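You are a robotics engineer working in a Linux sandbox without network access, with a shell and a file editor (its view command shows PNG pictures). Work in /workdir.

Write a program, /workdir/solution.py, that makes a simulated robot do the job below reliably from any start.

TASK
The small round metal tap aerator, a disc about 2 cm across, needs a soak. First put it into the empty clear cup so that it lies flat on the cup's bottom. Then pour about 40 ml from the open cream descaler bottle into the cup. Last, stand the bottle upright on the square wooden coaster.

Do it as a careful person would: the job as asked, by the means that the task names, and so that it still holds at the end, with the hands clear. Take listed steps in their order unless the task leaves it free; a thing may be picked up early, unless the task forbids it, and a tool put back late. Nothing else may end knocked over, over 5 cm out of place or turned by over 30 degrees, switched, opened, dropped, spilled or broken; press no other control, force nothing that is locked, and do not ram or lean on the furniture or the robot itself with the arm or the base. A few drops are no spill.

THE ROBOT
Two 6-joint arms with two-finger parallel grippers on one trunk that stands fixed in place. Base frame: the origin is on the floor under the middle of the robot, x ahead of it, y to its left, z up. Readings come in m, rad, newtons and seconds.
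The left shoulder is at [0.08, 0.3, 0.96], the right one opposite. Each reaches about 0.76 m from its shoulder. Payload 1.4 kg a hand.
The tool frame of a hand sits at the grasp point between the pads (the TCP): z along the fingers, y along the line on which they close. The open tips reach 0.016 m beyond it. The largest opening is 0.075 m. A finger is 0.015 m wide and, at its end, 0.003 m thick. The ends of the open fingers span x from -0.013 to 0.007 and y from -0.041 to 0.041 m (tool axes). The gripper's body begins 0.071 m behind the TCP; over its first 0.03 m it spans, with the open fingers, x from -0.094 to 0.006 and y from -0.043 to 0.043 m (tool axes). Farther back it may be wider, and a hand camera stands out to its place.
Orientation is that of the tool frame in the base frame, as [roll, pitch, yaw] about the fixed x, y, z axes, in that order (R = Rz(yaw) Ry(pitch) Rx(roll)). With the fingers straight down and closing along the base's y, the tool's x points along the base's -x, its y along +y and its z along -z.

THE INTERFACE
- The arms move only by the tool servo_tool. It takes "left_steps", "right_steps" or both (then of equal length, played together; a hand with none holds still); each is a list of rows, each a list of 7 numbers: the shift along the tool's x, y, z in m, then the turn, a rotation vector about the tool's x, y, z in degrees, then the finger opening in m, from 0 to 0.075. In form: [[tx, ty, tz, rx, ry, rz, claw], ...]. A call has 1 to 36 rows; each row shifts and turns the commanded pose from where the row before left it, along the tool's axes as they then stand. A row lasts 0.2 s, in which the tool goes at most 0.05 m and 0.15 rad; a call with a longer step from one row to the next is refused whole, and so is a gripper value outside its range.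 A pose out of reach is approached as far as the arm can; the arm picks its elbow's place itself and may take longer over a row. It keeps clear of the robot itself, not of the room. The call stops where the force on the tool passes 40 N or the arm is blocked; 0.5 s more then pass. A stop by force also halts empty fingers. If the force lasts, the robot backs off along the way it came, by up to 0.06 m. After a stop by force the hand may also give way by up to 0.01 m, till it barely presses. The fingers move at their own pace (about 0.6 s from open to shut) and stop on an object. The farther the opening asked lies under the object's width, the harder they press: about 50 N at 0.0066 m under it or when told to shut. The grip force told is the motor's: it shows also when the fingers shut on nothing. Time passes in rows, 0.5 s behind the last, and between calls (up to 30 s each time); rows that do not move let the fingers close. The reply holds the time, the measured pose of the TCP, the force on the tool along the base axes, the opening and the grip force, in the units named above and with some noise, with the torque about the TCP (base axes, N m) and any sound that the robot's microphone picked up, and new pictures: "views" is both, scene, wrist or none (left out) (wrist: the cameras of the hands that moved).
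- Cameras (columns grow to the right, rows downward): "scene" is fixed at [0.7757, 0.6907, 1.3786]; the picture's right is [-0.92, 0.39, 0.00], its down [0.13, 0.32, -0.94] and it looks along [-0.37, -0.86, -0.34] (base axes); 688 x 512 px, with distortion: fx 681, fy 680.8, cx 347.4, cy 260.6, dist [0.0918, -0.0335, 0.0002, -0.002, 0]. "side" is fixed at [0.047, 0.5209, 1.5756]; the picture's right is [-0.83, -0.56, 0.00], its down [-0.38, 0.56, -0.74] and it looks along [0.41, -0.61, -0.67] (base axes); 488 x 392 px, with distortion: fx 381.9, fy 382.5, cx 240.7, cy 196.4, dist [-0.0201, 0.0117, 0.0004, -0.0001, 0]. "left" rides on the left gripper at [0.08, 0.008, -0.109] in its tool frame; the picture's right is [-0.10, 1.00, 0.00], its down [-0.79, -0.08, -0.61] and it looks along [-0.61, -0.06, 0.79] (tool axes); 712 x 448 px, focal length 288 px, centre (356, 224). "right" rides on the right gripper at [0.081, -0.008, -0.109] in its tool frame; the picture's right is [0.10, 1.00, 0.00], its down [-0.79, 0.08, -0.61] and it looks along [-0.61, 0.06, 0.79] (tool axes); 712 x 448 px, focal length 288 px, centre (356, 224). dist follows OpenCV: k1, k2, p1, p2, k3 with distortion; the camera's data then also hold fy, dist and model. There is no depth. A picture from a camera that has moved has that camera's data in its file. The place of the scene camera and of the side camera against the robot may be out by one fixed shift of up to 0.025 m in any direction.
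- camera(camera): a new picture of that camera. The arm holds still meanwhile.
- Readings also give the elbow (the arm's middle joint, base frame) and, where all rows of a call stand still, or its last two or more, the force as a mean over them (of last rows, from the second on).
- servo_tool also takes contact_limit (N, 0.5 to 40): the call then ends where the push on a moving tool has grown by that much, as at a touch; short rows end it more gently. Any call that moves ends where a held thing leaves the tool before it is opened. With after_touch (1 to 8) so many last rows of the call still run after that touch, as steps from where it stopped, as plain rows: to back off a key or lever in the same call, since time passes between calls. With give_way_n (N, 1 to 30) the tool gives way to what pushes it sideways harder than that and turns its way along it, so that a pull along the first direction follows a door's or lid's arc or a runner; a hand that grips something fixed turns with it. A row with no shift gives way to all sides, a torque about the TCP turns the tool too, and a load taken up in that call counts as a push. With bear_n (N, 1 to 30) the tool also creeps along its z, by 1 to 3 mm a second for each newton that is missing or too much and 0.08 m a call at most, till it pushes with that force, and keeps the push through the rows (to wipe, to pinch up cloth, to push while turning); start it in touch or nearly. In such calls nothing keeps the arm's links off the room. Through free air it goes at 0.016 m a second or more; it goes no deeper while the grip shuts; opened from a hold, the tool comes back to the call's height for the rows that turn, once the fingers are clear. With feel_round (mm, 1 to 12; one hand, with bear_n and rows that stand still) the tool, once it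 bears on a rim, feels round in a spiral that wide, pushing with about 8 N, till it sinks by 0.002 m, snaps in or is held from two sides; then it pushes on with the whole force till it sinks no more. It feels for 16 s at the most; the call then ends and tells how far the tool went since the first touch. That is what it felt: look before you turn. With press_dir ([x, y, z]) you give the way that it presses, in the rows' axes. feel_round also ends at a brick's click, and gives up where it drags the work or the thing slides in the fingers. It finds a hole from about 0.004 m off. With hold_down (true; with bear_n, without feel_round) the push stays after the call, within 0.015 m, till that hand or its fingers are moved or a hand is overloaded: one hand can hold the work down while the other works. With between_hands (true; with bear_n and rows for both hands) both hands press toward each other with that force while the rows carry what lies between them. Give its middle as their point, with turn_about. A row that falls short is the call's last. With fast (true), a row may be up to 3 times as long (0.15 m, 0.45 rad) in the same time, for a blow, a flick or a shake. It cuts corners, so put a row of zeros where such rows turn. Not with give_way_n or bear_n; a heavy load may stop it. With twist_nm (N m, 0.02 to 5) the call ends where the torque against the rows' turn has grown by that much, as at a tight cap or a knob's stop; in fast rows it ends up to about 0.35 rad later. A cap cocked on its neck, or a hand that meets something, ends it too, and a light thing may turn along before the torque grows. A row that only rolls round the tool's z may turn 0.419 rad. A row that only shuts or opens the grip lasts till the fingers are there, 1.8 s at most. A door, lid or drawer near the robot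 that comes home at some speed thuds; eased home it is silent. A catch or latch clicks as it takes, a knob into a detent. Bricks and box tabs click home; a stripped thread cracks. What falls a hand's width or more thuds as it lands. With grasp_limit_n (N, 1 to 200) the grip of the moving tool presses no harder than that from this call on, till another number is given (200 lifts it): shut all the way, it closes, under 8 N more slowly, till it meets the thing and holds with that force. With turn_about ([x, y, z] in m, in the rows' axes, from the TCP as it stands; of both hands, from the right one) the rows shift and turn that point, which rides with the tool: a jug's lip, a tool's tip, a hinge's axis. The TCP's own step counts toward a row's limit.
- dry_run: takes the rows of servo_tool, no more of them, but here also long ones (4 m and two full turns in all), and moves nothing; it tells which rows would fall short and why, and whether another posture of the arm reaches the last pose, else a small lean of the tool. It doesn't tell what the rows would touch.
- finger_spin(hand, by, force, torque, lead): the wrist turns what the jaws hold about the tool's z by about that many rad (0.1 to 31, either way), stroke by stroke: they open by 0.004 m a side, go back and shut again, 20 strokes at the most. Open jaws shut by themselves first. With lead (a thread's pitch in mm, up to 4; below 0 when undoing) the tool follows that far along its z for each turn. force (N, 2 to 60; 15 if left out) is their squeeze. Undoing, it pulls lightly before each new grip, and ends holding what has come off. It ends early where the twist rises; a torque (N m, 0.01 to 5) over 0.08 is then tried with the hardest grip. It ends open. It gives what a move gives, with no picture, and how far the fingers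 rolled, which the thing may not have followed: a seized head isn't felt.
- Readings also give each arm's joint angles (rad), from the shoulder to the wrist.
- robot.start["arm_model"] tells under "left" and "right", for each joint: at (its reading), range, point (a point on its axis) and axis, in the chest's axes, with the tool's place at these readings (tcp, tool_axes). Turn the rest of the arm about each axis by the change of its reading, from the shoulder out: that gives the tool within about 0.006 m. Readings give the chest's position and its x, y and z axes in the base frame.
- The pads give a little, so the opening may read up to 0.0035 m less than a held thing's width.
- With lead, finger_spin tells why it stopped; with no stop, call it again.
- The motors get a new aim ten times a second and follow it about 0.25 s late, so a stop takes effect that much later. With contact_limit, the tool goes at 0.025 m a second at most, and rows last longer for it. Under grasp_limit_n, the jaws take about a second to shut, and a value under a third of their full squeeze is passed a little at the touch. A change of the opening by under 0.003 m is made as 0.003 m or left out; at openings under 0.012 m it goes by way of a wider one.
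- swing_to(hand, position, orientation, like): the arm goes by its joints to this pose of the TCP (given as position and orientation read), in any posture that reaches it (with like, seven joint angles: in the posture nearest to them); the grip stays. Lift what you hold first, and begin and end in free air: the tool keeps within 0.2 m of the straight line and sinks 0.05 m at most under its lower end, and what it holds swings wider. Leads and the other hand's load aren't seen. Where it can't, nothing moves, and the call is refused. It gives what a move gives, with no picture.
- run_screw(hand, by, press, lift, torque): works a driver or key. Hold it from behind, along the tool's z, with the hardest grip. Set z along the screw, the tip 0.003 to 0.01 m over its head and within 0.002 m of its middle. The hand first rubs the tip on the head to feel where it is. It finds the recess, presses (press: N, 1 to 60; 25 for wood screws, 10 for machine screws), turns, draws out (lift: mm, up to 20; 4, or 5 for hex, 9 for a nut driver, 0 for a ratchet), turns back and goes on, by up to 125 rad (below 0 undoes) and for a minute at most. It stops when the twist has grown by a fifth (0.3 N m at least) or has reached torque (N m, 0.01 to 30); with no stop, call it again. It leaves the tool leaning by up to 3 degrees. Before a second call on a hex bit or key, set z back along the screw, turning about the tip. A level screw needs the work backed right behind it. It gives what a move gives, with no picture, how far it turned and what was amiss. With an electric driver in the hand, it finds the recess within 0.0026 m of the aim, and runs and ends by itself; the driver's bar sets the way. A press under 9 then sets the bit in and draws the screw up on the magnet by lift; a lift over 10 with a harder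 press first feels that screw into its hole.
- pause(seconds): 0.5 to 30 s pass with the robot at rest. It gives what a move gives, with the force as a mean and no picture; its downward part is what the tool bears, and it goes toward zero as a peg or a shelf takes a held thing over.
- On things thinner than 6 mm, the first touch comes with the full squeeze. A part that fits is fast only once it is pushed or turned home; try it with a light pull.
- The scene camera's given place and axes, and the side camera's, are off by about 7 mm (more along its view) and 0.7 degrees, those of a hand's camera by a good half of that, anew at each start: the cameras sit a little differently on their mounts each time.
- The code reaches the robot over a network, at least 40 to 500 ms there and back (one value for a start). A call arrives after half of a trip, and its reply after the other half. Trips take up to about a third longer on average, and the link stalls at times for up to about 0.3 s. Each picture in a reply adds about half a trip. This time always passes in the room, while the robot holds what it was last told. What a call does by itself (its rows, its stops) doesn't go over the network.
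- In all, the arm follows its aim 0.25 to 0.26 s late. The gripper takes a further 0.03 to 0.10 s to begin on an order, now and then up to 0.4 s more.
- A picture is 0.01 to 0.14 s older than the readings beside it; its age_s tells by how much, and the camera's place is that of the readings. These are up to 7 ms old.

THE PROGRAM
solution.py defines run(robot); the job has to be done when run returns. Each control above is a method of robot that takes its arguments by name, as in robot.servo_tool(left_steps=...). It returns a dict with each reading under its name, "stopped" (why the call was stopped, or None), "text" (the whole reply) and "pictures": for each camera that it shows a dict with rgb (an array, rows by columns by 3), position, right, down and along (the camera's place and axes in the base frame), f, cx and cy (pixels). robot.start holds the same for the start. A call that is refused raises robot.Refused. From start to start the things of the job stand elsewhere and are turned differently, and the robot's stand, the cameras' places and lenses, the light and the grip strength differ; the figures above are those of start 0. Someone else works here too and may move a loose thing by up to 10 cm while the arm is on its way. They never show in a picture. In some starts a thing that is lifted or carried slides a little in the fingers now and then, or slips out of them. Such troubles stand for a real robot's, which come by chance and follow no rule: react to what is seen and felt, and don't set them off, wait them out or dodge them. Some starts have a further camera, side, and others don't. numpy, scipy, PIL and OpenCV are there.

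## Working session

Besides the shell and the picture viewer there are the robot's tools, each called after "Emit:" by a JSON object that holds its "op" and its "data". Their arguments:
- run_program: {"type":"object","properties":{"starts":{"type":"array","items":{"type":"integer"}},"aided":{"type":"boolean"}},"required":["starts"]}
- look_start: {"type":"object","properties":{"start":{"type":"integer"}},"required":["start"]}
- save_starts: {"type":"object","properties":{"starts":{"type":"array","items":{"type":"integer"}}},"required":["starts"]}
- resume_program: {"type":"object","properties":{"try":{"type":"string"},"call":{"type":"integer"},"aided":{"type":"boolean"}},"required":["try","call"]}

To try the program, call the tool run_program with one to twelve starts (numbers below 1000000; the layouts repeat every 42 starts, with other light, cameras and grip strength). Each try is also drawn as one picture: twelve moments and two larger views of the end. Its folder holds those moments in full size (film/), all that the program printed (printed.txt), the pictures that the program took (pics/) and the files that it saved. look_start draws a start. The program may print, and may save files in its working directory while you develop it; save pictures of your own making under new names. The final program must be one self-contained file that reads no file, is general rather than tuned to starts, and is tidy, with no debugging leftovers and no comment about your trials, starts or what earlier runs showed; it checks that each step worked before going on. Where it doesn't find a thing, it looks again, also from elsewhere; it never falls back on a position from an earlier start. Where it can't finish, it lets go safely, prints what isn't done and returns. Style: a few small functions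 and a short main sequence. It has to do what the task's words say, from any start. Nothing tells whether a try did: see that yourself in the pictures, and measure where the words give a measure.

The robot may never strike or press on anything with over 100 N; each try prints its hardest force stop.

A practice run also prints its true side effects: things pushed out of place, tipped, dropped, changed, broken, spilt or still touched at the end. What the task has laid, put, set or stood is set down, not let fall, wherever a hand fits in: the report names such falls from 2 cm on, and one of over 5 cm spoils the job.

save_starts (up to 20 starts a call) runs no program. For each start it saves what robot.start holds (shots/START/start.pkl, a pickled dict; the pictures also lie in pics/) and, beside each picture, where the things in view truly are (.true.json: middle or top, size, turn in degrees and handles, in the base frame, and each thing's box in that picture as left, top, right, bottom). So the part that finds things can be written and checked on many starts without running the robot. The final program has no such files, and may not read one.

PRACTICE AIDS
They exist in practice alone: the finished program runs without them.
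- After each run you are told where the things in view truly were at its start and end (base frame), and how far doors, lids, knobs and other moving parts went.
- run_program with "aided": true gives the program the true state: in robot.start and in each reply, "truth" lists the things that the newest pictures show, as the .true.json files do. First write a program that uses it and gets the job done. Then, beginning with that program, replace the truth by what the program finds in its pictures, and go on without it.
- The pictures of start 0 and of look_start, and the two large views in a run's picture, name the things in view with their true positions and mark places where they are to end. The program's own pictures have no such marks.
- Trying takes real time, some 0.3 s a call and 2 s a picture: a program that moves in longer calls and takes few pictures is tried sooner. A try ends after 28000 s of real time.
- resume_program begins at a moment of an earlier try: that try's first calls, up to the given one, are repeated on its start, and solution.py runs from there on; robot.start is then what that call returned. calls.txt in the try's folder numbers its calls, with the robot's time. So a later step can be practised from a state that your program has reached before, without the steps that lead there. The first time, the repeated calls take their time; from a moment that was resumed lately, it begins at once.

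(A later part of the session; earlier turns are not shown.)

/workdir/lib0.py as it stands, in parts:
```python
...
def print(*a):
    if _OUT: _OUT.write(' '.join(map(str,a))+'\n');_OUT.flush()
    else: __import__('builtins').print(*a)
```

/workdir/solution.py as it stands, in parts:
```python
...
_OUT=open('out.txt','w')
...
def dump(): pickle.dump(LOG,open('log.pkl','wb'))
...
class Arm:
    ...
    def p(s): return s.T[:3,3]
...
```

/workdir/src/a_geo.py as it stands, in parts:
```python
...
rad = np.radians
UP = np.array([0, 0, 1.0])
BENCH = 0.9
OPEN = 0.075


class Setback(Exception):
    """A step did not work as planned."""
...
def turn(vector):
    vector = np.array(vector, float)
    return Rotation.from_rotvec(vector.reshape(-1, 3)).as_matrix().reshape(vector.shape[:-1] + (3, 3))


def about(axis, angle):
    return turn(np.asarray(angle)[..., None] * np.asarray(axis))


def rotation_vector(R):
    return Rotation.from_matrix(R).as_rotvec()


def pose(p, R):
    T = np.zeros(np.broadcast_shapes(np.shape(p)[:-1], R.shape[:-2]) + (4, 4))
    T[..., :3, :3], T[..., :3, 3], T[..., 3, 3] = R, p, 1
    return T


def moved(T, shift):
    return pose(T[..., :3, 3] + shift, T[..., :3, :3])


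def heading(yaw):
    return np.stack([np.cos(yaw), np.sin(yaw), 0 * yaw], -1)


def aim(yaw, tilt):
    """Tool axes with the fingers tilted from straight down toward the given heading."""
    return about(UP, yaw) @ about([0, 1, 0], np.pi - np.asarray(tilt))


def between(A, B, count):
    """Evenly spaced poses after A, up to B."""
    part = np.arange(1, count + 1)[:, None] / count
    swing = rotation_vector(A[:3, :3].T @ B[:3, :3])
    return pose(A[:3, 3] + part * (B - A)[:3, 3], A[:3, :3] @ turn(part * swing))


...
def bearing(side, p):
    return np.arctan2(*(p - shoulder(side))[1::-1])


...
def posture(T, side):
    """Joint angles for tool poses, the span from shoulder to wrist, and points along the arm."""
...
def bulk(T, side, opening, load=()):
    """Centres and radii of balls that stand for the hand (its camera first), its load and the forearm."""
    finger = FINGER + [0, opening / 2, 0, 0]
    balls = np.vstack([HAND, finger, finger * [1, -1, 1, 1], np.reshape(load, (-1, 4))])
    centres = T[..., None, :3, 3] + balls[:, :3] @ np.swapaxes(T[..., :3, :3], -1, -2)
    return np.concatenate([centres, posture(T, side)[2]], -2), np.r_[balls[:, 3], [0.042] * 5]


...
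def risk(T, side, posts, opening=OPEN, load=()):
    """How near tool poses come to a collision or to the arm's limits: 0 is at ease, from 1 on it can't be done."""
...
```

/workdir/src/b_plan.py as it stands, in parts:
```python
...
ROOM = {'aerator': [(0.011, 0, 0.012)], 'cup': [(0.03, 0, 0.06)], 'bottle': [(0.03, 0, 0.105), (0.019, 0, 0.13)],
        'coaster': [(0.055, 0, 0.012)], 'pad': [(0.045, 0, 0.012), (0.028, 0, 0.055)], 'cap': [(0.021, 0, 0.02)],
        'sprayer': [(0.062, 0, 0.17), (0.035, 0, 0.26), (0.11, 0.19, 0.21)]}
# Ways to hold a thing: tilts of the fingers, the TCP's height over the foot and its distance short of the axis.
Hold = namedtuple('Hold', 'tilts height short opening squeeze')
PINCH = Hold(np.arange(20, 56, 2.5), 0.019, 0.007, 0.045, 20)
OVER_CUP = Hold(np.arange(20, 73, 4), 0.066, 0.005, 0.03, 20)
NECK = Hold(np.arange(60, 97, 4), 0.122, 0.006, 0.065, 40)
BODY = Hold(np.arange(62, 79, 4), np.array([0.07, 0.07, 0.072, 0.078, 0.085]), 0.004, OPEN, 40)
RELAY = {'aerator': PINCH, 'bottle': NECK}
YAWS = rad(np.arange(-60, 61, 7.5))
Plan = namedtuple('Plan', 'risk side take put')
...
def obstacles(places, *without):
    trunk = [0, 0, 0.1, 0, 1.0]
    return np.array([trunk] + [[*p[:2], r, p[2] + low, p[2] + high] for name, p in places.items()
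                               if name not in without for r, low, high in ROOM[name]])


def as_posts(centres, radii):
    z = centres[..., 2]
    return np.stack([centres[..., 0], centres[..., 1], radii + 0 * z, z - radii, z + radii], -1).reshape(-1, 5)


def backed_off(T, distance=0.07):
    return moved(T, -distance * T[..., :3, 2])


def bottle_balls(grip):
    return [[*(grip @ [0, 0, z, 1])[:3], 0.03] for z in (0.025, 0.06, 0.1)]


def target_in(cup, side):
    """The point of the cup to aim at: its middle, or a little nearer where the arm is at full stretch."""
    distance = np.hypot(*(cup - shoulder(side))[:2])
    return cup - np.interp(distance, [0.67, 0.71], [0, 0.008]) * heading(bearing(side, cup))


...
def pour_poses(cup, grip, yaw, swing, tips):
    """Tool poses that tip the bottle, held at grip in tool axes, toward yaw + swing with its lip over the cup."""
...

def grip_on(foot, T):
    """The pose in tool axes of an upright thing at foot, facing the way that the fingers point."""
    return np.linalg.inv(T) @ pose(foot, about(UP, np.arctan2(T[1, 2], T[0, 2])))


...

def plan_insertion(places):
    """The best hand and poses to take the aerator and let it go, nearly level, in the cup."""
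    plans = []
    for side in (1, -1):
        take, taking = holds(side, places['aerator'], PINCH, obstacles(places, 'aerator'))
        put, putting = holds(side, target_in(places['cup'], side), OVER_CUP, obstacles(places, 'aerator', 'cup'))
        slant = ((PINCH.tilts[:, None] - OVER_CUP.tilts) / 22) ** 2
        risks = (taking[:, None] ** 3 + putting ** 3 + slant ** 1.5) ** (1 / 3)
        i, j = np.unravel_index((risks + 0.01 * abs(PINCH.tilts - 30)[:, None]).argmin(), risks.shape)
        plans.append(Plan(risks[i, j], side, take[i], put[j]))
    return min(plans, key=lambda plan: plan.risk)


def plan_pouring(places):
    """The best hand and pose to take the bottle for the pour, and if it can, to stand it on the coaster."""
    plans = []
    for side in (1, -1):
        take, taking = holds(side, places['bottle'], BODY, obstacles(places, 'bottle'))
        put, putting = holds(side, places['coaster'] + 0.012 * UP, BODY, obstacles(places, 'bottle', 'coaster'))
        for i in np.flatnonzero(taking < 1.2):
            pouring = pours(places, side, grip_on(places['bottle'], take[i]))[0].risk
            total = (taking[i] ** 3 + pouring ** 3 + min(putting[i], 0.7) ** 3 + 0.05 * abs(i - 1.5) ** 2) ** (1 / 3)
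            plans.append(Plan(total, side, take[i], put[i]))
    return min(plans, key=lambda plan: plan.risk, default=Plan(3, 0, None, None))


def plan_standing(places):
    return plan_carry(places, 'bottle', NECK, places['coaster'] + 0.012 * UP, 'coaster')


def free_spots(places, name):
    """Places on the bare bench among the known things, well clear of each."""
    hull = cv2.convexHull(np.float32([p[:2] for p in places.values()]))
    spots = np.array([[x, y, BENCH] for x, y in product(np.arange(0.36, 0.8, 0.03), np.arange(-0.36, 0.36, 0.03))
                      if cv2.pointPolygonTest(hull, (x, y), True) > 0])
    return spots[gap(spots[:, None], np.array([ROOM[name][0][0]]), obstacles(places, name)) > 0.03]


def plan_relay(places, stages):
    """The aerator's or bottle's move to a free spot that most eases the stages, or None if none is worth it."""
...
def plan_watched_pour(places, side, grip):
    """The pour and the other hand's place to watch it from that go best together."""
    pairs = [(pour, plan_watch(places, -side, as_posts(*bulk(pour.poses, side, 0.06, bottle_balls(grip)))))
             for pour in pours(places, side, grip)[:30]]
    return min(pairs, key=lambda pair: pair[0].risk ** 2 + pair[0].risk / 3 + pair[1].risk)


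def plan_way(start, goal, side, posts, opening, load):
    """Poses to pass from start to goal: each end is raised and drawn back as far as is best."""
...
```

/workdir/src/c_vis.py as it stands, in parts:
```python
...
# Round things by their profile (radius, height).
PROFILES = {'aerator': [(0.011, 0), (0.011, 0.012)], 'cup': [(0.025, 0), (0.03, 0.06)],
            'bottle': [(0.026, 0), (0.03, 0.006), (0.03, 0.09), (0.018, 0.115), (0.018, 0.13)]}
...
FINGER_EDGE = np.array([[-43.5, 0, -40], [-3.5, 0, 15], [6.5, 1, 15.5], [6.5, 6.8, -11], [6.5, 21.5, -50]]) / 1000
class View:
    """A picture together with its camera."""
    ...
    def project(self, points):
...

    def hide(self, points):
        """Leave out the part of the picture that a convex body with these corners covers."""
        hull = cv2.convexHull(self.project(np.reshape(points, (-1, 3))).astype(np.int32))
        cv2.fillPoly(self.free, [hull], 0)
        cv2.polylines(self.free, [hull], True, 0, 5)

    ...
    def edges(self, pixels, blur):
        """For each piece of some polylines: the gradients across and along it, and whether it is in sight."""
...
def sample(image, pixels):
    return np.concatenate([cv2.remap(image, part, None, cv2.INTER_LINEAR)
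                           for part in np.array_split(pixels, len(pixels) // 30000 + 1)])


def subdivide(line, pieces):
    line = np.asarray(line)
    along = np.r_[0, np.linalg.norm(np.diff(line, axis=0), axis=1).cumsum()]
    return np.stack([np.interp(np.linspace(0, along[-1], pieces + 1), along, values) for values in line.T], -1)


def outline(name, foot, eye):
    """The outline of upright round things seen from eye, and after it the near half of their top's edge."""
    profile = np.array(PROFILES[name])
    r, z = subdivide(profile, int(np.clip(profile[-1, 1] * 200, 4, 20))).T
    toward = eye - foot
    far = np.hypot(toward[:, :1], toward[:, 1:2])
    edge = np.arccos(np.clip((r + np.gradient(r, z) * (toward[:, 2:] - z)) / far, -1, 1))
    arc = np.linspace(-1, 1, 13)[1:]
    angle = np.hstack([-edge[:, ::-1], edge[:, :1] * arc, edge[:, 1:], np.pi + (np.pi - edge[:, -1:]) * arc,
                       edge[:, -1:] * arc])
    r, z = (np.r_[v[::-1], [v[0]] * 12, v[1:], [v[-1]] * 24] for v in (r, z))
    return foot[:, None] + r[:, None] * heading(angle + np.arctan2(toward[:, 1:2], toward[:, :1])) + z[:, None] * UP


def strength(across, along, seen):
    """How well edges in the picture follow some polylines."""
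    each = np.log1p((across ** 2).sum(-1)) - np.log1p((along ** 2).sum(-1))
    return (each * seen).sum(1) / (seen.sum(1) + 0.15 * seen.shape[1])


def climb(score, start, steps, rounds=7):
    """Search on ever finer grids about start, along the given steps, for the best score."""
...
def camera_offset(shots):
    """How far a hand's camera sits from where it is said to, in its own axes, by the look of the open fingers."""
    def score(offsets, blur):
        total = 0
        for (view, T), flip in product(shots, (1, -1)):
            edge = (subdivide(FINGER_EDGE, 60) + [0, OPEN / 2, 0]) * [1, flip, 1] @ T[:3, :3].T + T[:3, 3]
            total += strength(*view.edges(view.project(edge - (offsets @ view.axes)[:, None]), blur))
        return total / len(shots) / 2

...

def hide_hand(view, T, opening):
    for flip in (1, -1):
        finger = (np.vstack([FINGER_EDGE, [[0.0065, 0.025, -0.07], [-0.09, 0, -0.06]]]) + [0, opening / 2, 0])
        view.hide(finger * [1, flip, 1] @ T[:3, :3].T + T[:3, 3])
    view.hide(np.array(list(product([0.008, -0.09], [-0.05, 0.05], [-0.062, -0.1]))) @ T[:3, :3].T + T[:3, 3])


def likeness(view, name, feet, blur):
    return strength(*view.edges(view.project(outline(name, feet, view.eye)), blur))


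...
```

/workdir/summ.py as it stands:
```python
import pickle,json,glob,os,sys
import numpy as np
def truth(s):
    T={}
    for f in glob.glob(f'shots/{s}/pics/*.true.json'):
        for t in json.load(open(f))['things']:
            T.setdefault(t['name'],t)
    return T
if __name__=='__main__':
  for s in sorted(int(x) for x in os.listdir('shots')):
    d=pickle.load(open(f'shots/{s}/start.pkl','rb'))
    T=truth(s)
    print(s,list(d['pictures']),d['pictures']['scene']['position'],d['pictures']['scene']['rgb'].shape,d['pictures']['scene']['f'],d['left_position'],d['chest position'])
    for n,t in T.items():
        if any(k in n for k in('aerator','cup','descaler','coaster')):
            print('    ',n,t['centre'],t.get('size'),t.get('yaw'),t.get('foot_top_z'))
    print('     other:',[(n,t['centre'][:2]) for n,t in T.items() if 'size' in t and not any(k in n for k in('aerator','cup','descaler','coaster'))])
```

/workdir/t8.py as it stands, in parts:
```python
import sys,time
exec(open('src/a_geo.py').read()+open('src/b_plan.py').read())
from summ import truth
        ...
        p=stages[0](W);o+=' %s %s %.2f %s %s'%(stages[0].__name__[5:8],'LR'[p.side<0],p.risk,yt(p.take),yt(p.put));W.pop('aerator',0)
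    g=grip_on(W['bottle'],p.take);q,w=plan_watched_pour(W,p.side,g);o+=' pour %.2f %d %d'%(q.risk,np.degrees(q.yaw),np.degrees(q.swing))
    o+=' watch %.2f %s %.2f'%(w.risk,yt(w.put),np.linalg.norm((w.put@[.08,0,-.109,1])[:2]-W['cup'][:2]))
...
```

View /workdir/view/a.jpg

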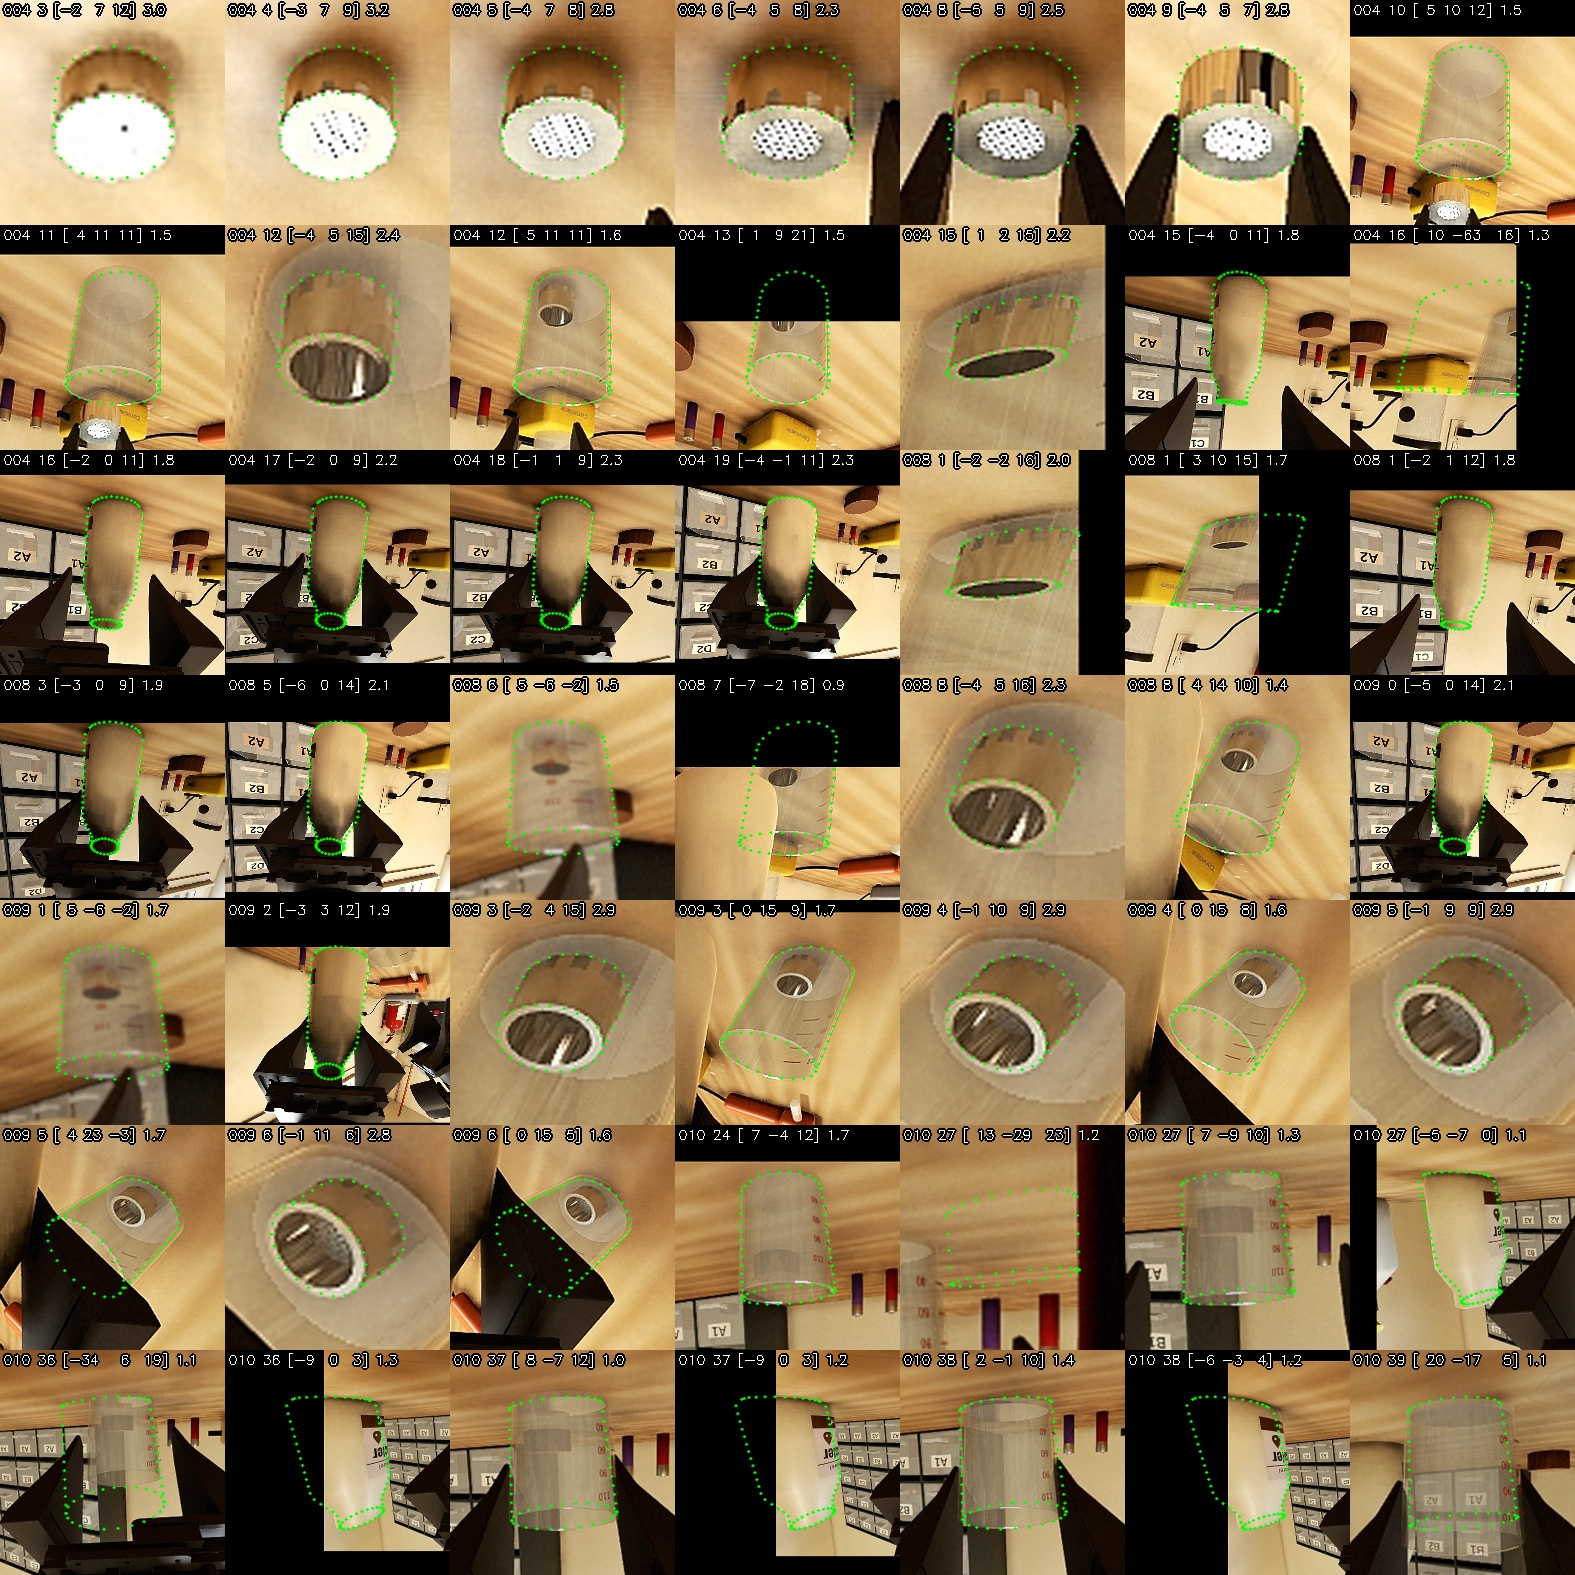

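```bash
cd /workdir && python3 - <<'E'
s=open('src/c_vis.py').read()
a=s.index('def outline(');b=s.index('def strength')
s=s[:a]+'''def outline(name, eye):
    """A thing's outline in its own axes, seen from eye, and after it the near half of its top's edge."""
    if name == 'coaster':
        square = subdivide(0.045 * np.array([[1, 1, 0], [-1, 1, 0], [-1, -1, 0], [1, -1, 0], [1, 1, 0]]), 48)
        return np.broadcast_to(square + 0.012 * UP, (len(eye), 49, 3))
    profile = np.array(PROFILES[name])
    r, z = subdivide(profile, int(np.clip(profile[-1, 1] * 200, 4, 20))).T
    far = np.hypot(eye[:, :1], eye[:, 1:2])
    edge = np.arccos(np.clip((r + np.gradient(r, z) * (eye[:, 2:] - z)) / far, -1, 1))
    arc = np.linspace(-1, 1, 13)[1:]
    angle = np.hstack([-edge[:, ::-1], edge[:, :1] * arc, edge[:, 1:], np.pi + (np.pi - edge[:, -1:]) * arc,
                       edge[:, -1:] * arc])
    r, z = (np.r_[v[::-1], [v[0]] * 12, v[1:], [v[-1]] * 24] for v in (r, z))
    return r[:, None] * heading(angle + np.arctan2(eye[:, 1:2], eye[:, :1])) + z[:, None] * UP


def drawn(view, name, T):
    """The pixels of a thing's outline for each of these poses."""
    eye = ((view.eye - T[:, None, :3, 3]) @ T[:, :3, :3])[:, 0]
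    return view.project(carried(T, outline(name, eye)))


'''+s[b:]
a=s.index('def hide_hand(')
s=s[:a]+'''def likeness(view, name, T, blur):
    return strength(*view.edges(drawn(view, name, T), blur))


def fit(view, name, guess, reach=0.035):
    """The pose near guess at which a close view shows the thing, and how clearly it does."""
    radius, height = ROOM[name][0][0], ROOM[name][-1][2]
    middle = guess[:3, 3] + height / 2 * guess[:3, 2]

    def poses(changes):
        R = turn(changes[..., 3:]) @ guess[:3, :3]
        return pose(middle + changes[..., :3] - height / 2 * R[..., 2], R)

    def score(changes, blur=1):
        return likeness(view, name, poses(changes), blur) - 4 * ((changes[:, 3:] @ guess[:3, :2]) ** 2).sum(1)

    ray = middle - view.eye
    distance, across = np.linalg.norm(ray), np.cross(ray, guess[:3, 2])
    axes = np.array([v / np.linalg.norm(v) for v in (across, np.cross(across, ray), ray)])
    steps = np.array([3, 3, 1.5 * distance / radius]) * distance / view.focal[0]
    tries = np.array(list(product(*[np.arange(-(reach // step) - 1, reach // step + 2) * step for step in steps]))) @ axes
    tries = np.pad(tries[abs(tries[:, 2]) < 0.025], ((0, 0), (0, 3)))
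    steps = np.pad(steps[:, None] * axes / 3, ((0, 0), (0, 3)))
    best = max((climb(score, start, steps, 4) for start in tries[score(tries, 2).argsort()[-6:]]), key=lambda b: b[1])
    change, clearness = climb(score, best[0], np.vstack([steps, np.pad(0.04 * guess[:3, :2].T, ((0, 0), (3, 0)))]), 9)
    return poses(change), clearness


class Gauge:
    """Reads the liquid's level in the cup from a camera at rest: the surface is greener than the cup was."""
    HEIGHTS = np.arange(-0.004, 0.05, 0.0005)

    def __init__(self, view, cup):
        eye = (view.eye - cup[:3, 3]) @ cup[:3, :3]
        far_side = heading(np.arctan2(eye[1], eye[0]) + np.pi + np.linspace(-1.1, 1.1, 41))
        self.points = carried(cup, inner_radius(self.HEIGHTS)[:, None, None] * far_side + self.HEIGHTS[:, None, None] * UP)
        self.before = self.greenness(view)

    def greenness(self, view):
        return sample(cv2.GaussianBlur(view.light[..., 1] - view.light[..., 0], (0, 0), 0.8), view.project(self.points))

    def level(self, view):
        change = self.greenness(view) - self.before
        change = np.median(change - np.median(change[-16:]), 1)
        return self.HEIGHTS[((abs(change) / 0.014).clip(0, 2) - 1).cumsum().argmax()]


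def inner_radius(height):
    return 0.0235 + height / 12


def millilitres(level):
    return max(level - CUP_FLOOR, 0) * np.pi * inner_radius((level + CUP_FLOOR) / 2) ** 2 * 1e6
'''
s=s.replace("edge = (subdivide(FINGER_EDGE, 60) + [0, OPEN / 2, 0]) * [1, flip, 1] @ T[:3, :3].T + T[:3, 3]","edge = carried(T, (subdivide(FINGER_EDGE, 60) + [0, OPEN / 2, 0]) * [1, flip, 1])")
s=s.replace("'cup': [(0.025, 0), (0.03, 0.06)]","'cup': [(0.024, 0), (0.0292, 0.06)]")
open('src/c_vis.py','w').write(s)
s=open('src/a_geo.py').read()
s=s.replace('''def heading(''','''def carried(T, points):
    return points @ np.swapaxes(T[..., :3, :3], -1, -2) + T[..., None, :3, 3]


def heading(''').replace("centres = T[..., None, :3, 3] + balls[:, :3] @ np.swapaxes(T[..., :3, :3], -1, -2)\n    return np.concatenate([centres, posture","return np.concatenate([carried(T, balls[:, :3]), posture")
s=s.replace("OPEN = 0.075\n","OPEN = 0.075\nCUP_FLOOR = 0.004\nDOSE = 40\n")
open('src/a_geo.py','w').write(s)
s=open('src/b_plan.py').read()
s=s.replace("def bottle_balls(grip):\n    return [[*(grip @ [0, 0, z, 1])[:3], 0.03] for z in (0.025, 0.06, 0.1)]","""def load_balls(name, grip):
    radius, heights = {'aerator': (0.011, [0.006]), 'bottle': (0.03, [0.025, 0.06, 0.1])}[name]
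    return [[*(grip @ [0, 0, z, 1])[:3], radius] for z in heights]""").replace("bottle_balls(grip)","load_balls('bottle', grip)")
s=s.replace('''def plan_insertion''','''def plan_setting(places, side, name, grip, goal, *without):
    """The best pose to stand a held thing at goal."""
    T = pose(goal, about(UP, bearing(side, goal) + YAWS)) @ np.linalg.inv(grip)
    way = np.stack([T, moved(T, 0.03 * UP), backed_off(T)])
    risks = risk(way, side, obstacles(places, name, *without)).max(0) + 0.1 * YAWS ** 2
    return Plan(risks.min(), side, None, T[risks.argmin()])


def plan_insertion''')
s=s.replace("grip_on(places['bottle'], take[i])","grip_on(pose(places['bottle'], np.eye(3)), take[i])")
s=s.replace('''def grip_on(foot, T):
    """The pose in tool axes of an upright thing at foot, facing the way that the fingers point."""
    return np.linalg.inv(T) @ pose(foot, about(UP, np.arctan2(T[1, 2], T[0, 2])))''','''def grip_on(thing, T):
    """The pose of a round thing in the axes of the tool at T, spun so that its x points away from the hand."""
    grip = np.linalg.inv(T) @ thing
    return grip @ pose(0 * UP, about(UP, np.arctan2(grip[2, 1], grip[2, 0])))''')
open('src/b_plan.py','w').write(s)
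E
cat > src/d_arm.py <<'E'


# ---------------------------------------------------------------- one arm

DROOP = 0.006  # the hands hang about this much lower than they are read


class Arm:
    """Moves a hand by poses, and looks through its camera."""

    def __init__(self, robot, side):
        self.robot, self.side, self.name = robot, side, 'left' if side > 0 else 'right'
        self.read(robot.start)
        self.command, self.bias, self.opening = self.pose, np.zeros(3), OPEN
        self.camera_offset = np.zeros(3)
        self.holding = self.grip = None

    def read(self, reply):
        self.pose = pose(reply[self.name + '_position'],
                         Rotation.from_euler('xyz', reply[self.name + '_orientation']).as_matrix())
        self.width = reply[self.name + '_gripper_width']

    def within_reach(self, T):
        return moved(T, -1.1 * max(posture(T, self.side)[1] - 0.5152, 0) * heading(bearing(self.side, T[:3, 3])))

    def follow(self, poses, step=0.03, swing=0.12, still=0, **options):
        """Send the hand through these poses in straight lines."""
        rows = []
        for goal in (self.within_reach(moved(T, self.bias)) for T in poses):
            change = np.linalg.inv(self.command) @ goal
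            count = max(np.linalg.norm(change[:3, 3]) / step, np.linalg.norm(rotation_vector(change[:3, :3])) / swing)
            for T in between(self.command, goal, int(count) + 1):
                change, self.command = np.linalg.inv(self.command) @ T, T
                rows.append([*change[:3, 3].tolist(), *np.degrees(rotation_vector(change[:3, :3])).tolist(), self.opening])
        rows += [[0] * 6 + [self.opening]] * still
        for first in range(0, len(rows), 36):
            reply = self.robot.servo_tool(**{self.name + '_steps': rows[first:first + 36]}, **options)
            self.read(reply)
            if reply['stopped'] or 'out of reach' in reply['text']:
                missed, self.command = np.linalg.norm((self.command - self.pose)[:3, 3]), moved(self.pose, self.bias)
                if reply['stopped'] or missed > 0.03:
                    raise Setback(f"the {self.name} hand stopped: {reply['stopped'] or 'out of reach'}")
        if self.holding and self.width < 0.012:
            raise Setback(f'the {self.holding} slipped out')

    def settle(self, T, tolerance=0.0025, step=0.02):
        """Go to a pose, and make up for the soft joints until it is read there."""
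        self.follow([T], step)
        for _ in range(4):
            error = (T - self.pose)[:3, 3]
            if np.linalg.norm(error * [1, 1, 0.7]) < tolerance:
                break
            self.bias = (self.bias + 0.8 * error).clip(-0.035, 0.035)
            self.follow([T])

    def travel(self, goal, posts):
        """Go to a pose by a way that keeps clear of the posts."""
        load = load_balls(self.holding, self.grip) if self.holding else []
        if self.holding != 'bottle':
            self.bias = DROOP * UP
        self.follow(plan_way(self.pose, goal, self.side, posts, self.width, load), *((0.015, 0.06) if load else ()))

    def swing_to(self, T):
        self.read(self.robot.swing_to(hand=self.name, position=T[:3, 3].tolist(),
                                      orientation=Rotation.from_matrix(T[:3, :3]).as_euler('xyz').tolist()))
        self.command, self.bias = T, np.zeros(3)

    def set_fingers(self, opening, **options):
        self.opening = opening
        self.follow([], still=5, **options)

    def touch_down(self, T):
        """Sink from above the pose T until the hand or its load rests on something."""
        self.settle(moved(T, 0.012 * UP))
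        goal, stalled = moved(T, 0.012 * UP), 0
        while stalled < 3:
            height, goal = self.pose[2, 3], moved(goal, -0.003 * UP)
            if goal[2, 3] < T[2, 3] - 0.04 or height < T[2, 3] - 0.02:
                raise Setback('nothing to stand on')
            self.follow([goal], still=1)
            stalled = stalled + 1 if height - self.pose[2, 3] < 0.0008 and height < T[2, 3] + 0.008 + (T - goal)[2, 3] / 3 else 0
            self.bias[:2] += 0.5 * (T - self.pose)[:2, 3] * (stalled == 0)
        self.bias[2] -= (self.pose - goal)[2, 3]

    def look(self, past_load=False):
        """A picture from the hand's camera, with the fingers left out, and the bottle too if asked."""
        view = View(self.robot.camera(camera=self.name)['pictures'][self.name])
        view.eye = view.eye + self.camera_offset @ view.axes
        finger = np.vstack([FINGER_EDGE, [[0.0065, 0.025, -0.07], [-0.09, 0, -0.06]]]) + [0, self.width / 2, 0]
        for corners in (finger, finger * [1, -1, 1], list(product([0.008, -0.09], [-0.05, 0.05], [-0.062, -0.1]))):
            view.hide(view.project(carried(self.pose, np.array(corners))))
        if past_load and self.holding:
            view.hide(drawn(view, self.holding, (self.pose @ self.grip)[None])[0])
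        return view
E
python3 - <<'E'
s=open('/workdir/src/c_vis.py').read()
s=s.replace('''    def hide(self, points):
        """Leave out the part of the picture that a convex body with these corners covers."""
        hull = cv2.convexHull(self.project(np.reshape(points, (-1, 3))).astype(np.int32))''','''    def hide(self, pixels):
        """Leave out the part of the picture that these pixels span."""
        hull = cv2.convexHull(pixels.astype(np.int32))''')
open('/workdir/src/c_vis.py','w').write(s)
E
cat > src/f_job.py <<'E'


# ---------------------------------------------------------------- the job

def lookout(side, steep=False):
    """A pose high over the bench's edge from which the hand's camera sees the bench, aslant or from above."""
    x, y, z, yaw, tilt, roll = (0.406, 0.103, 1.232, 10.4, 49.7, 161) if steep else (0.331, 0.244, 1.158, -23.7, 33.5, -15)
    return pose([x, y * side, z], aim(rad(yaw * side), rad(tilt)) @ about(UP, rad(roll * side)))


class Job:
    """What is known of the bench, and how far the work has come."""

    def __init__(self, robot):
        self.robot = robot
        self.arms = {side: Arm(robot, side) for side in (1, -1)}
        self.places = {}
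        self.soaking = False
        self.level = 0

    def posts(self, arm, *without):
        other = self.arms[-arm.side]
        return np.vstack([obstacles(self.places, arm.holding, *without), as_posts(*bulk(other.pose, other.side, OPEN))])


def get_ready(job):
    """Raise the hands from in front of the bench, and find where their cameras sit."""
    for arm in job.arms.values():
        raised = pose([0.25, arm.pose[1, 3], max(arm.pose[2, 3], 1.0)], arm.pose[:3, :3])
        arm.follow([moved(raised, (arm.pose - raised)[2, 3] * UP), raised, lookout(arm.side)])


def survey(job):
    """Look over the bench with every camera and place the things on it."""
    views = []
    for arm in job.arms.values():
        arm.swing_to(lookout(arm.side, steep=True))
        shots = [(arm.look(), arm.pose)]
        arm.swing_to(lookout(arm.side))
        shots.append((arm.look(), arm.pose))
        arm.camera_offset = arm.camera_offset + camera_offset(shots)[0]
        views += [view for view, _ in shots]
    views += [View(job.robot.camera(camera=name)['pictures'][name]) for name in ('scene', 'side')
              if name in job.robot.start['pictures']]
    job.places = find_things(views, job)


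def sight(job, arm, name, foot, reach=0.035):
    """The pose of a thing near foot as this hand's camera shows it; raises Setback if it isn't there."""
    seen, clearness = fit(arm.look(past_load=True), name, pose(foot, np.eye(3)), reach)
    if clearness < CLEAR[name]:
        raise Setback(f'the {name} is not where it was')
    job.places[name] = np.r_[seen[:2, 3], job.places[name][2]]
    return seen


def go_home(job, arm):
    arm.travel(lookout(arm.side), job.posts(arm))
    arm.set_fingers(OPEN)


def take(job, name, hold, plan):
    """Home in on a thing with the hand's camera, grip it and lift it."""
    arm, foot = job.arms[plan.side], job.places[name]
    T = moved(plan.take, -foot)
    arm.set_fingers(hold.opening)
    arm.travel(backed_off(moved(T, foot)), job.posts(arm))
    foot = sight(job, arm, name, foot + DROOP * UP)[:3, 3]
    arm.settle(backed_off(moved(T, foot), 0.03))
    seen = sight(job, arm, name, foot, 0.012)
    if name == 'aerator':
        arm.touch_down(moved(T, seen[:3, 3]))
        seen = sight(job, arm, name, seen[:3, 3], 0.008)
    else:
        arm.settle(moved(T, seen[:3, 3]), 0.004, 0.01)
    arm.set_fingers(0, grasp_limit_n=hold.squeeze)
    if abs(arm.width - hold.width) > 0.005:
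        raise Setback(f'the fingers missed the {name}')
    arm.holding, arm.grip = name, grip_on(seen, arm.pose)
    arm.grip[1, 3] = 0
    arm.settle(moved(arm.pose, 0.03 * UP - 0.015 * heading(bearing(arm.side, foot))), 0.008, 0.008)


def check_grip(arm):
    """See how the bottle now sits in the fingers."""
    seen, clearness = fit(arm.look(), 'bottle', arm.pose @ arm.grip, 0.02)
    if clearness < CLEAR['bottle']:
        raise Setback('the bottle has shifted in the fingers')
    arm.grip = grip_on(seen, arm.pose)


def let_go(arm, opening):
    arm.holding = None
    arm.set_fingers(opening)


def set_down(job, arm, goal, on_coaster=False):
    """Carry the held thing to goal, lower it until it stands, let go and back off."""
    name, without = arm.holding, ['coaster'] * on_coaster
    T = plan_setting(job.places, arm.side, name, arm.grip, goal, *without).put
    arm.travel(moved(T, 0.04 * UP), job.posts(arm, *without))
    if name == 'bottle':
        check_grip(arm)
    foot = goal + DROOP * UP
    if on_coaster:
        foot = sight(job, arm, 'coaster', foot - 0.012 * UP)[:3, 3] + 0.012 * UP
    arm.touch_down(plan_setting(job.places, arm.side, name, arm.grip, foot, *without).put)
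    job.places[name] = np.r_[(arm.pose @ arm.grip)[:2, 3], goal[2]]
    let_go(arm, min(arm.width + 0.025, OPEN))
    arm.bias = DROOP * UP + (arm.bias * [1, 1, 0])
    arm.follow([backed_off(arm.pose)], 0.015)
    sight(job, arm, name, job.places[name] + DROOP * UP)


def prepare(job, *stages):
    """The plan for the first of these stages, after moving aside or nearer what makes it hard."""
    for _ in range(3):
        plan = stages[0](job.places)
        relay = plan_relay(job.places, stages) if plan.risk > 0.85 else None
        if relay is None:
            break
        name, spot, carry = relay
        take(job, name, RELAY[name], carry)
        set_down(job, job.arms[carry.side], spot)
        go_home(job, job.arms[carry.side])
    plan = stages[0](job.places)
    if plan.risk > 1.25:
        raise Setback('there is no clear way to do it')
    return plan


def put_aerator_in_cup(job):
    plan = prepare(job, plan_insertion, plan_pouring)
    arm, R = job.arms[plan.side], plan.put[:3, :3]
    take(job, 'aerator', PINCH, plan)
    height = np.interp(-R[2, 2], [0.35, 0.7], [0.062, 0.056])
    T = pose(height * UP - R @ (arm.grip @ [0, 0, 0.006, 1])[:3], R)
    near = 0.025 * UP - 0.03 * heading(bearing(arm.side, job.places['cup']))
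    arm.travel(moved(T, job.places['cup'] + near + 0.01 * UP), job.posts(arm))
    cup = sight(job, arm, 'cup', job.places['cup'] + DROOP * UP)
    arm.settle(moved(T, target_in(cup[:3, 3], arm.side) + near * [0.3, 0.3, 0.7]))
    cup = sight(job, arm, 'cup', cup[:3, 3], 0.012)
    arm.settle(moved(T, target_in(cup[:3, 3] + 0.06 * (cup[:3, 2] - UP), arm.side)), 0.003, 0.006)
    let_go(arm, arm.width + 0.008)
    arm.follow([moved(arm.pose, near * [0.3, 0.3, 1]), moved(arm.pose, near * [2, 2, 1.2])], 0.01)
    job.places['aerator'] = job.places['cup'] + CUP_FLOOR * UP
    sight(job, arm, 'aerator', cup[:3, 3] + CUP_FLOOR * UP, 0.018)
    del job.places['aerator']
    job.soaking = True
    go_home(job, arm)


def dose(job, arm, watcher, tipped):
    """Tip the bottle bit by bit while the other hand's camera reads the level in the cup."""
    view = watcher.look()
    cup, clearness = fit(view, 'cup', pose(job.places['cup'] + DROOP * UP, np.eye(3)))
    if clearness < CLEAR['cup']:
        raise Setback('the cup cannot be seen well')
    gauge, tip, rise, start = Gauge(view, cup), 55, 0, millilitres(job.level)
    while millilitres(job.level) + rise < DOSE - 0.5:
        before = millilitres(job.level)
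        tip += 2 if tip < 65 else 1 if before < start + 2 else np.clip(1 - rise / 5, 0, 0.8)
        if tip > 100:
            raise Setback('the bottle is empty')
        arm.follow([tipped(tip)], swing=0.02)
        arm.bias += 0.3 * (tipped(tip) - arm.pose)[:3, 3]
        job.level = gauge.level(watcher.look())
        rise = max(millilitres(job.level) - before, 0)
    arm.follow([tipped(tip - 10), tipped(55)], swing=0.09, still=5)
    job.level = gauge.level(watcher.look())


def pour_descaler(job):
    plan = prepare(job, plan_pouring)
    arm, watcher = job.arms[plan.side], job.arms[-plan.side]
    take(job, 'bottle', BODY, plan)
    check_grip(arm)
    pour, watch = plan_watched_pour(job.places, arm.side, arm.grip)
    cup = job.places['cup'] + DROOP * UP

    def tipped(tip):
        return pour_poses(target_in(cup, arm.side), arm.grip, pour.yaw, pour.swing, np.array(tip))

    arm.travel(tipped(0), job.posts(arm))
    arm.follow([tipped(15)], 0.01, 0.06)
    arm.settle(tipped(30), 0.006, 0.01)
    check_grip(arm)
    seen = sight(job, arm, 'cup', cup)
    cup = seen[:3, 3] + 0.06 * (seen[:3, 2] - UP)
    arm.follow([tipped(42)], 0.01, 0.06)
    arm.settle(tipped(55), 0.004, 0.01)
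    watcher.set_fingers(0)
    watcher.travel(watch.put, job.posts(watcher))
    job.robot.pause(seconds=2)
    dose(job, arm, watcher, tipped)
    go_home(job, watcher)
    arm.follow([tipped(tip) for tip in (42, 30, 15, 0)], 0.01, 0.06)


def stand_bottle_on_coaster(job):
    top = job.places['coaster'] + 0.012 * UP
    arm = next((arm for arm in job.arms.values() if arm.holding), None)
    if arm and plan_setting(job.places, arm.side, 'bottle', arm.grip, top, 'coaster').risk > 0.85:
        set_down(job, arm, min(free_spots(job.places, 'bottle'), key=lambda spot: (
            plan_setting(job.places, arm.side, 'bottle', arm.grip, spot).risk
            + plan_standing({**job.places, 'bottle': spot}).risk)))
        go_home(job, arm)
    if not (arm and arm.holding):
        plan = prepare(job, plan_standing)
        arm = job.arms[plan.side]
        take(job, 'bottle', NECK, plan)
    set_down(job, arm, top, on_coaster=True)
    go_home(job, arm)


def run(robot):
    job = Job(robot)
    get_ready(job)
    survey(job)
    put_aerator_in_cup(job)
    pour_descaler(job)
    stand_bottle_on_coaster(job)
E
python3 - <<'E'
s=open('/workdir/src/b_plan.py').read()
s=s.replace("'tilts height short opening squeeze')","'tilts height short opening squeeze width')").replace("0.007, 0.045, 20)","0.007, 0.045, 20, 0.0205)").replace("0.005, 0.03, 20)","0.005, 0.03, 20, 0.0205)").replace("0.006, 0.065, 40)","0.006, 0.065, 40, 0.037)").replace("0.004, OPEN, 40)","0.004, OPEN, 40, 0.0585)")
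open('/workdir/src/b_plan.py','w').write(s)
E
cat > src/e_find.py <<'E'


CLEAR = {'aerator': 0.5, 'cup': 0.5, 'bottle': 0.5, 'coaster': 0.5}
E
cat > src/z_dbg.py <<'E'


# ================= development only: logging =================
import pickle, traceback
np.set_printoptions(suppress=True, precision=4, linewidth=200)
KEY={'aerator':'tap aerator','cup':'dosing cup','bottle':'descaler bottle','coaster':'split wooden coaster','pad':'paint pad','sprayer':'pressure sprayer','cap':'descaler cap'}
LOG=[];TRUTH={};STATE={'n':0,'t':0};_OUT=open('out.txt','w')
def say(*a): _OUT.write('%3d %5.1f '%(STATE['n'],STATE['t'])+' '.join(map(str,a))+'\n');_OUT.flush()
def mm(v): return (np.asarray(v)*1e3).round(1)
class Spy:
    def __init__(s,r): s.r=r;s.start=r.start;s.Refused=r.Refused;s.note(r.start)
    def note(s,r):
        STATE['t']=r.get('t',STATE['t'])
        for t in r.get('truth',[]):
            for k,n in KEY.items():
                if t['name']==n: TRUTH[k]=t
        for l in r.get('text','').split('\n'):
            if any(w in l for w in('sound','reach','stopped','heard')): say('TEXT',l[:200])
    def __getattr__(s,name):
        def call(**k):
            STATE['n']+=1;r=getattr(s.r,name)(**k);s.note(r);return r
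        return call
def tfoot(k):
    t=TRUTH.get(k);return None if t is None else np.r_[t['centre'][:2],t['foot_top_z'][0]]
_vi=View.__init__
def vi(s,p):
    _vi(s,p);s.pic=p;s.truth=dict(TRUTH);s.n=STATE['n']
View.__init__=vi
def pack(v): return dict(pic=v.pic,eye=v.eye,free=cv2.imencode('.png',(v.free*255).astype(np.uint8))[1],truth=v.truth,n=v.n)
_fit=fit
def fit(view,name,guess,reach=.035):
    T,c=_fit(view,name,guess,reach);LOG.append(dict(kind='fit',view=pack(view),name=name,guess=guess,reach=reach,T=T,c=c,arms={s:a.pose for s,a in JOB.arms.items()}))
    f=tfoot(name);say('fit#%d'%(len(LOG)-1),name,'%.2f'%c,'moved',mm((T-guess)[:3,3]),'lean',np.degrees(T[:2,2]).round(1),'' if f is None else 'vs truth %s tilt %s'%(mm(T[:3,3]-f),TRUTH[name]['tilt']))
    return T,c
_level=Gauge.level
def level(s,view):
    l=_level(s,view);LOG.append(dict(kind='level',view=pack(view),level=l));b=TRUTH.get('bottle',{})
    say('level#%d %.1f mm %.1f ml'%(len(LOG)-1,l*1e3,millilitres(l)),b.get('tilt'),b.get('centre'));return l
Gauge.level=level
def wrap(obj,name,fmt):
    f=getattr(obj,name) if obj else globals()[name]
    def g(*a,**k):
        n=STATE['n'];r=f(*a,**k);say(name,'(%d calls)'%(STATE['n']-n),fmt(r,*a,**k));return r
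    setattr(obj,name,g) if obj else globals().__setitem__(name,g)
def yt(T): return None if T is None else '%s %d/%d'%(T[:3,3].round(3),np.degrees(np.arctan2(T[1,2],T[0,2])),np.degrees(np.arccos(-T[2,2])))
wrap(Arm,'settle',lambda r,s,T,*a:'%s err %s bias %s'%(s.name,mm((s.pose-T)[:3,3]),mm(s.bias)))
wrap(Arm,'touch_down',lambda r,s,T:'%s err %s bias %s'%(s.name,mm((s.pose-T)[:3,3]),mm(s.bias)))
wrap(Arm,'travel',lambda r,s,T,p:'%s to %s err %s'%(s.name,yt(T),mm((s.pose-T)[:3,3])))
wrap(Arm,'set_fingers',lambda r,s,o,**k:'%s %.3f -> %.4f'%(s.name,o,s.width))
wrap(None,'prepare',lambda p,*a:'risk %.2f side %d take %s put %s'%(p.risk,p.side,yt(p.take),yt(p.put)))
wrap(None,'plan_relay',lambda r,*a:r and (r[0],r[1],r[2].risk,r[2].side))
wrap(None,'plan_watched_pour',lambda r,*a:'%.2f yaw %d swing %d watch %.2f %s'%(r[0].risk,np.degrees(r[0].yaw),np.degrees(r[0].swing),r[1].risk,yt(r[1].put)))
wrap(None,'take',lambda r,j,n,h,p:'%s grip %s'%(n,mm(j.arms[p.side].grip[:3,3])))
wrap(None,'check_grip',lambda r,a:'grip %s %s'%(mm(a.grip[:3,3]),np.degrees(np.arctan2(a.grip[1:3,2],-a.grip[0,2])).round(1)))
wrap(None,'camera_offset',lambda r,*a:(mm(r[0]),round(r[1],2)))
_find=globals().get('find_things')
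def find_things(views,*a):
    LOG.append(dict(kind='survey',views=[pack(v) for v in views],truth=dict(TRUTH)))
    if _find is None: return {k:np.r_[t['centre'][:2],BENCH] for k,t in TRUTH.items() if not(k=='aerator' and JOB.soaking)}
    P=_find(views,*a);LOG[-1]['places']=dict(P);say('survey#%d'%(len(LOG)-1),{k:tuple(map(float,(p[:2].round(3) if k not in TRUTH else mm((p-tfoot(k))[:2])))) for k,p in P.items()});return P
_ji=Job.__init__
def ji(s,r):
    global JOB;_ji(s,r);JOB=s
Job.__init__=ji
_run=run
def run(robot):
    try: _run(Spy(robot))
    except Exception: say(traceback.format_exc());print(traceback.format_exc().split('\n')[-2])
    finally: pickle.dump(LOG,open('log.pkl','wb'))
E
cat > src/y_aid.py <<'E'


_sight=sight
def sight(job,arm,name,foot,reach=.035):
    if name!='coaster': return _sight(job,arm,name,foot,reach)
    v=arm.look(past_load=True);LOG.append(dict(kind='coaster',view=pack(v),guess=foot));return pose(tfoot(name)+DROOP*UP,np.eye(3))
E
cat > build.sh <<'E'
#!/bin/bash
cd /workdir; cat src/[a-f]_*.py > final.py
if [ "$1" = final ]; then cp final.py solution.py; else cat final.py $(ls src/y_aid.py 2>/dev/null) src/z_dbg.py > solution.py; fi
python3 -m py_compile solution.py && wc -l final.py
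E
chmod +x build.sh; ./build.sh; sed -i "s/grip_on(W\['bottle'\],p.take)/grip_on(pose(W['bottle'],np.eye(3)),p.take)/" t8.py; python3 t8.py 0 1
```

```text
816 final.py
 0 ins L 0.03 -41/47 -25/48 pou R 0.24 -16/70 -20/70 pour 0.15 24 70 watch 0.28 -42/48 0.28 coa 0.03 1s
 1 ins R 0.33 7/47 17/48 pou R 0.23 18/70 -1/70 pour 0.09 70 59 watch 0.17 -43/48 0.24 coa 0.00 1s
```

Emit:
{"op": "run_program", "data": {"starts": [1], "aided": true}}

```text
start 1: the program ran to its end; ended at 224 s after 172 calls; force stops 0; side effects: spilled 42 ml or g; descaler is still touched; something was spilt; picture: runs/012_start1/film.png
truly, at the start (base frame, m): tap aerator middle [0.649, -0.061, 0.906], turned -8.0 degrees; dosing cup middle [0.53, -0.149, 0.93], turned -29.0 degrees; descaler bottle middle [0.743, -0.171, 0.965], turned -81.0 degrees; split wooden coaster middle [0.509, -0.313, 0.906], turned 174.0 degrees; touch-up paint tray middle [0.53, 0.46, 0.91], turned -90.0 degrees; paint pad middle [0.53, 0.083, 0.927], turned -90.0 degrees; right tool drawer middle [0.636, -0.23, 0.761], slid to 0.0 (shut 0.0, open 0.336); left tool drawer middle [0.636, 0.43, 0.761], slid to 0.0 (shut 0.0, open 0.336); glue gun switch middle [0.722, 0.362, 0.935], turned to -0.0 degrees (shut 0.0, open 40.0); pressure sprayer middle [0.63, -0.538, 1.006], turned -90.0 degrees; trimmer battery middle [0.58, 0.6, 0.932], turned -90.0 degrees; glue gun middle [0.769, 0.35, 0.915], turned -90.0 degrees; glue gun trigger middle [0.772, 0.367, 0.915], slid to -0.0 (shut 0.0, open 0.014); sprayer vent key middle [0.676, -0.537, 1.056], slid to -0.0 (shut 0.0, open 0.003); sprayer pump handle middle [0.63, -0.537, 1.141], slid to -0.0 (shut 0.0, open 0.09); soap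 bar middle [0.219, -0.686, 0.973], turned 179.0 degrees
truly, at the end (base frame, m): tap aerator middle [0.533, -0.142, 0.91], turned 4.0 degrees; dosing cup middle [0.531, -0.146, 0.93], turned -26.0 degrees; descaler bottle middle [0.527, -0.31, 0.977], turned -109.0 degrees; split wooden coaster middle [0.508, -0.312, 0.906], turned 174.0 degrees; pressure sprayer middle [0.63, -0.538, 1.006], turned -90.0 degrees; right tool drawer middle [0.636, -0.23, 0.761], slid to 0.0 (shut 0.0, open 0.336); sprayer vent key middle [0.676, -0.537, 1.056], slid to -0.0 (shut 0.0, open 0.003); sprayer pump handle middle [0.63, -0.537, 1.141], slid to -0.0 (shut 0.0, open 0.09); sprayer thumb trigger middle [0.63, -0.599, 1.105], slid to -0.0 (shut 0.0, open 0.003); paint pad middle [0.53, 0.083, 0.927], turned -90.0 degrees; touch-up paint tray middle [0.53, 0.46, 0.91], turned -90.0 degrees; descaler cap middle [0.8, -0.03, 0.91], turned 0.0 degrees; pipe coupling middle [0.934, -0.265, 0.925], turned -90.0 degrees; pipe coupling middle [0.934, -0.174, 1.01], turned -90.0 degrees; pipe nut middle [0.934, -0.182, 0.915], turned -90.0 degrees; pipe tee middle [0.942, -0.455, 1.005], turned -90.0 degrees
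truly, parts that move: right tool drawer slides from 0 (shut) to 336 (open) mm: 0 at the start, 0 to 0 on the way, 0 at the end; left tool drawer slides from 0 (shut) to 336 (open) mm: 0 at the start, 0 to 0 on the way, 0 at the end; glue gun switch turns from 0 (shut) to 40 (open) degrees: -0 at the start, -0 to -0 on the way, -0 at the end; glue gun trigger slides from 0 (shut) to 14 (open) mm: -0 at the start, -0 to -0 on the way, -0 at the end; sprayer vent key slides from 0 (shut) to 3 (open) mm: -0 at the start, -0 to -0 on the way, -0 at the end; sprayer pump handle slides from 0 (shut) to 90 (open) mm: -0 at the start, -0 to -0 on the way, -0 at the end; sprayer thumb trigger slides from 0 (shut) to 3 (open) mm: -0 at the start, -0 to -0 on the way, -0 at the end; lantern switch turns from 0 (shut) to 40 (open) degrees: 0 at the start, 0 to 0 on the way, 0 at the end
<run_path>.Setback: the right hand stopped: stopped in row 2 (right hand): the arm was blocked; the commanded pose is now the measured one
```

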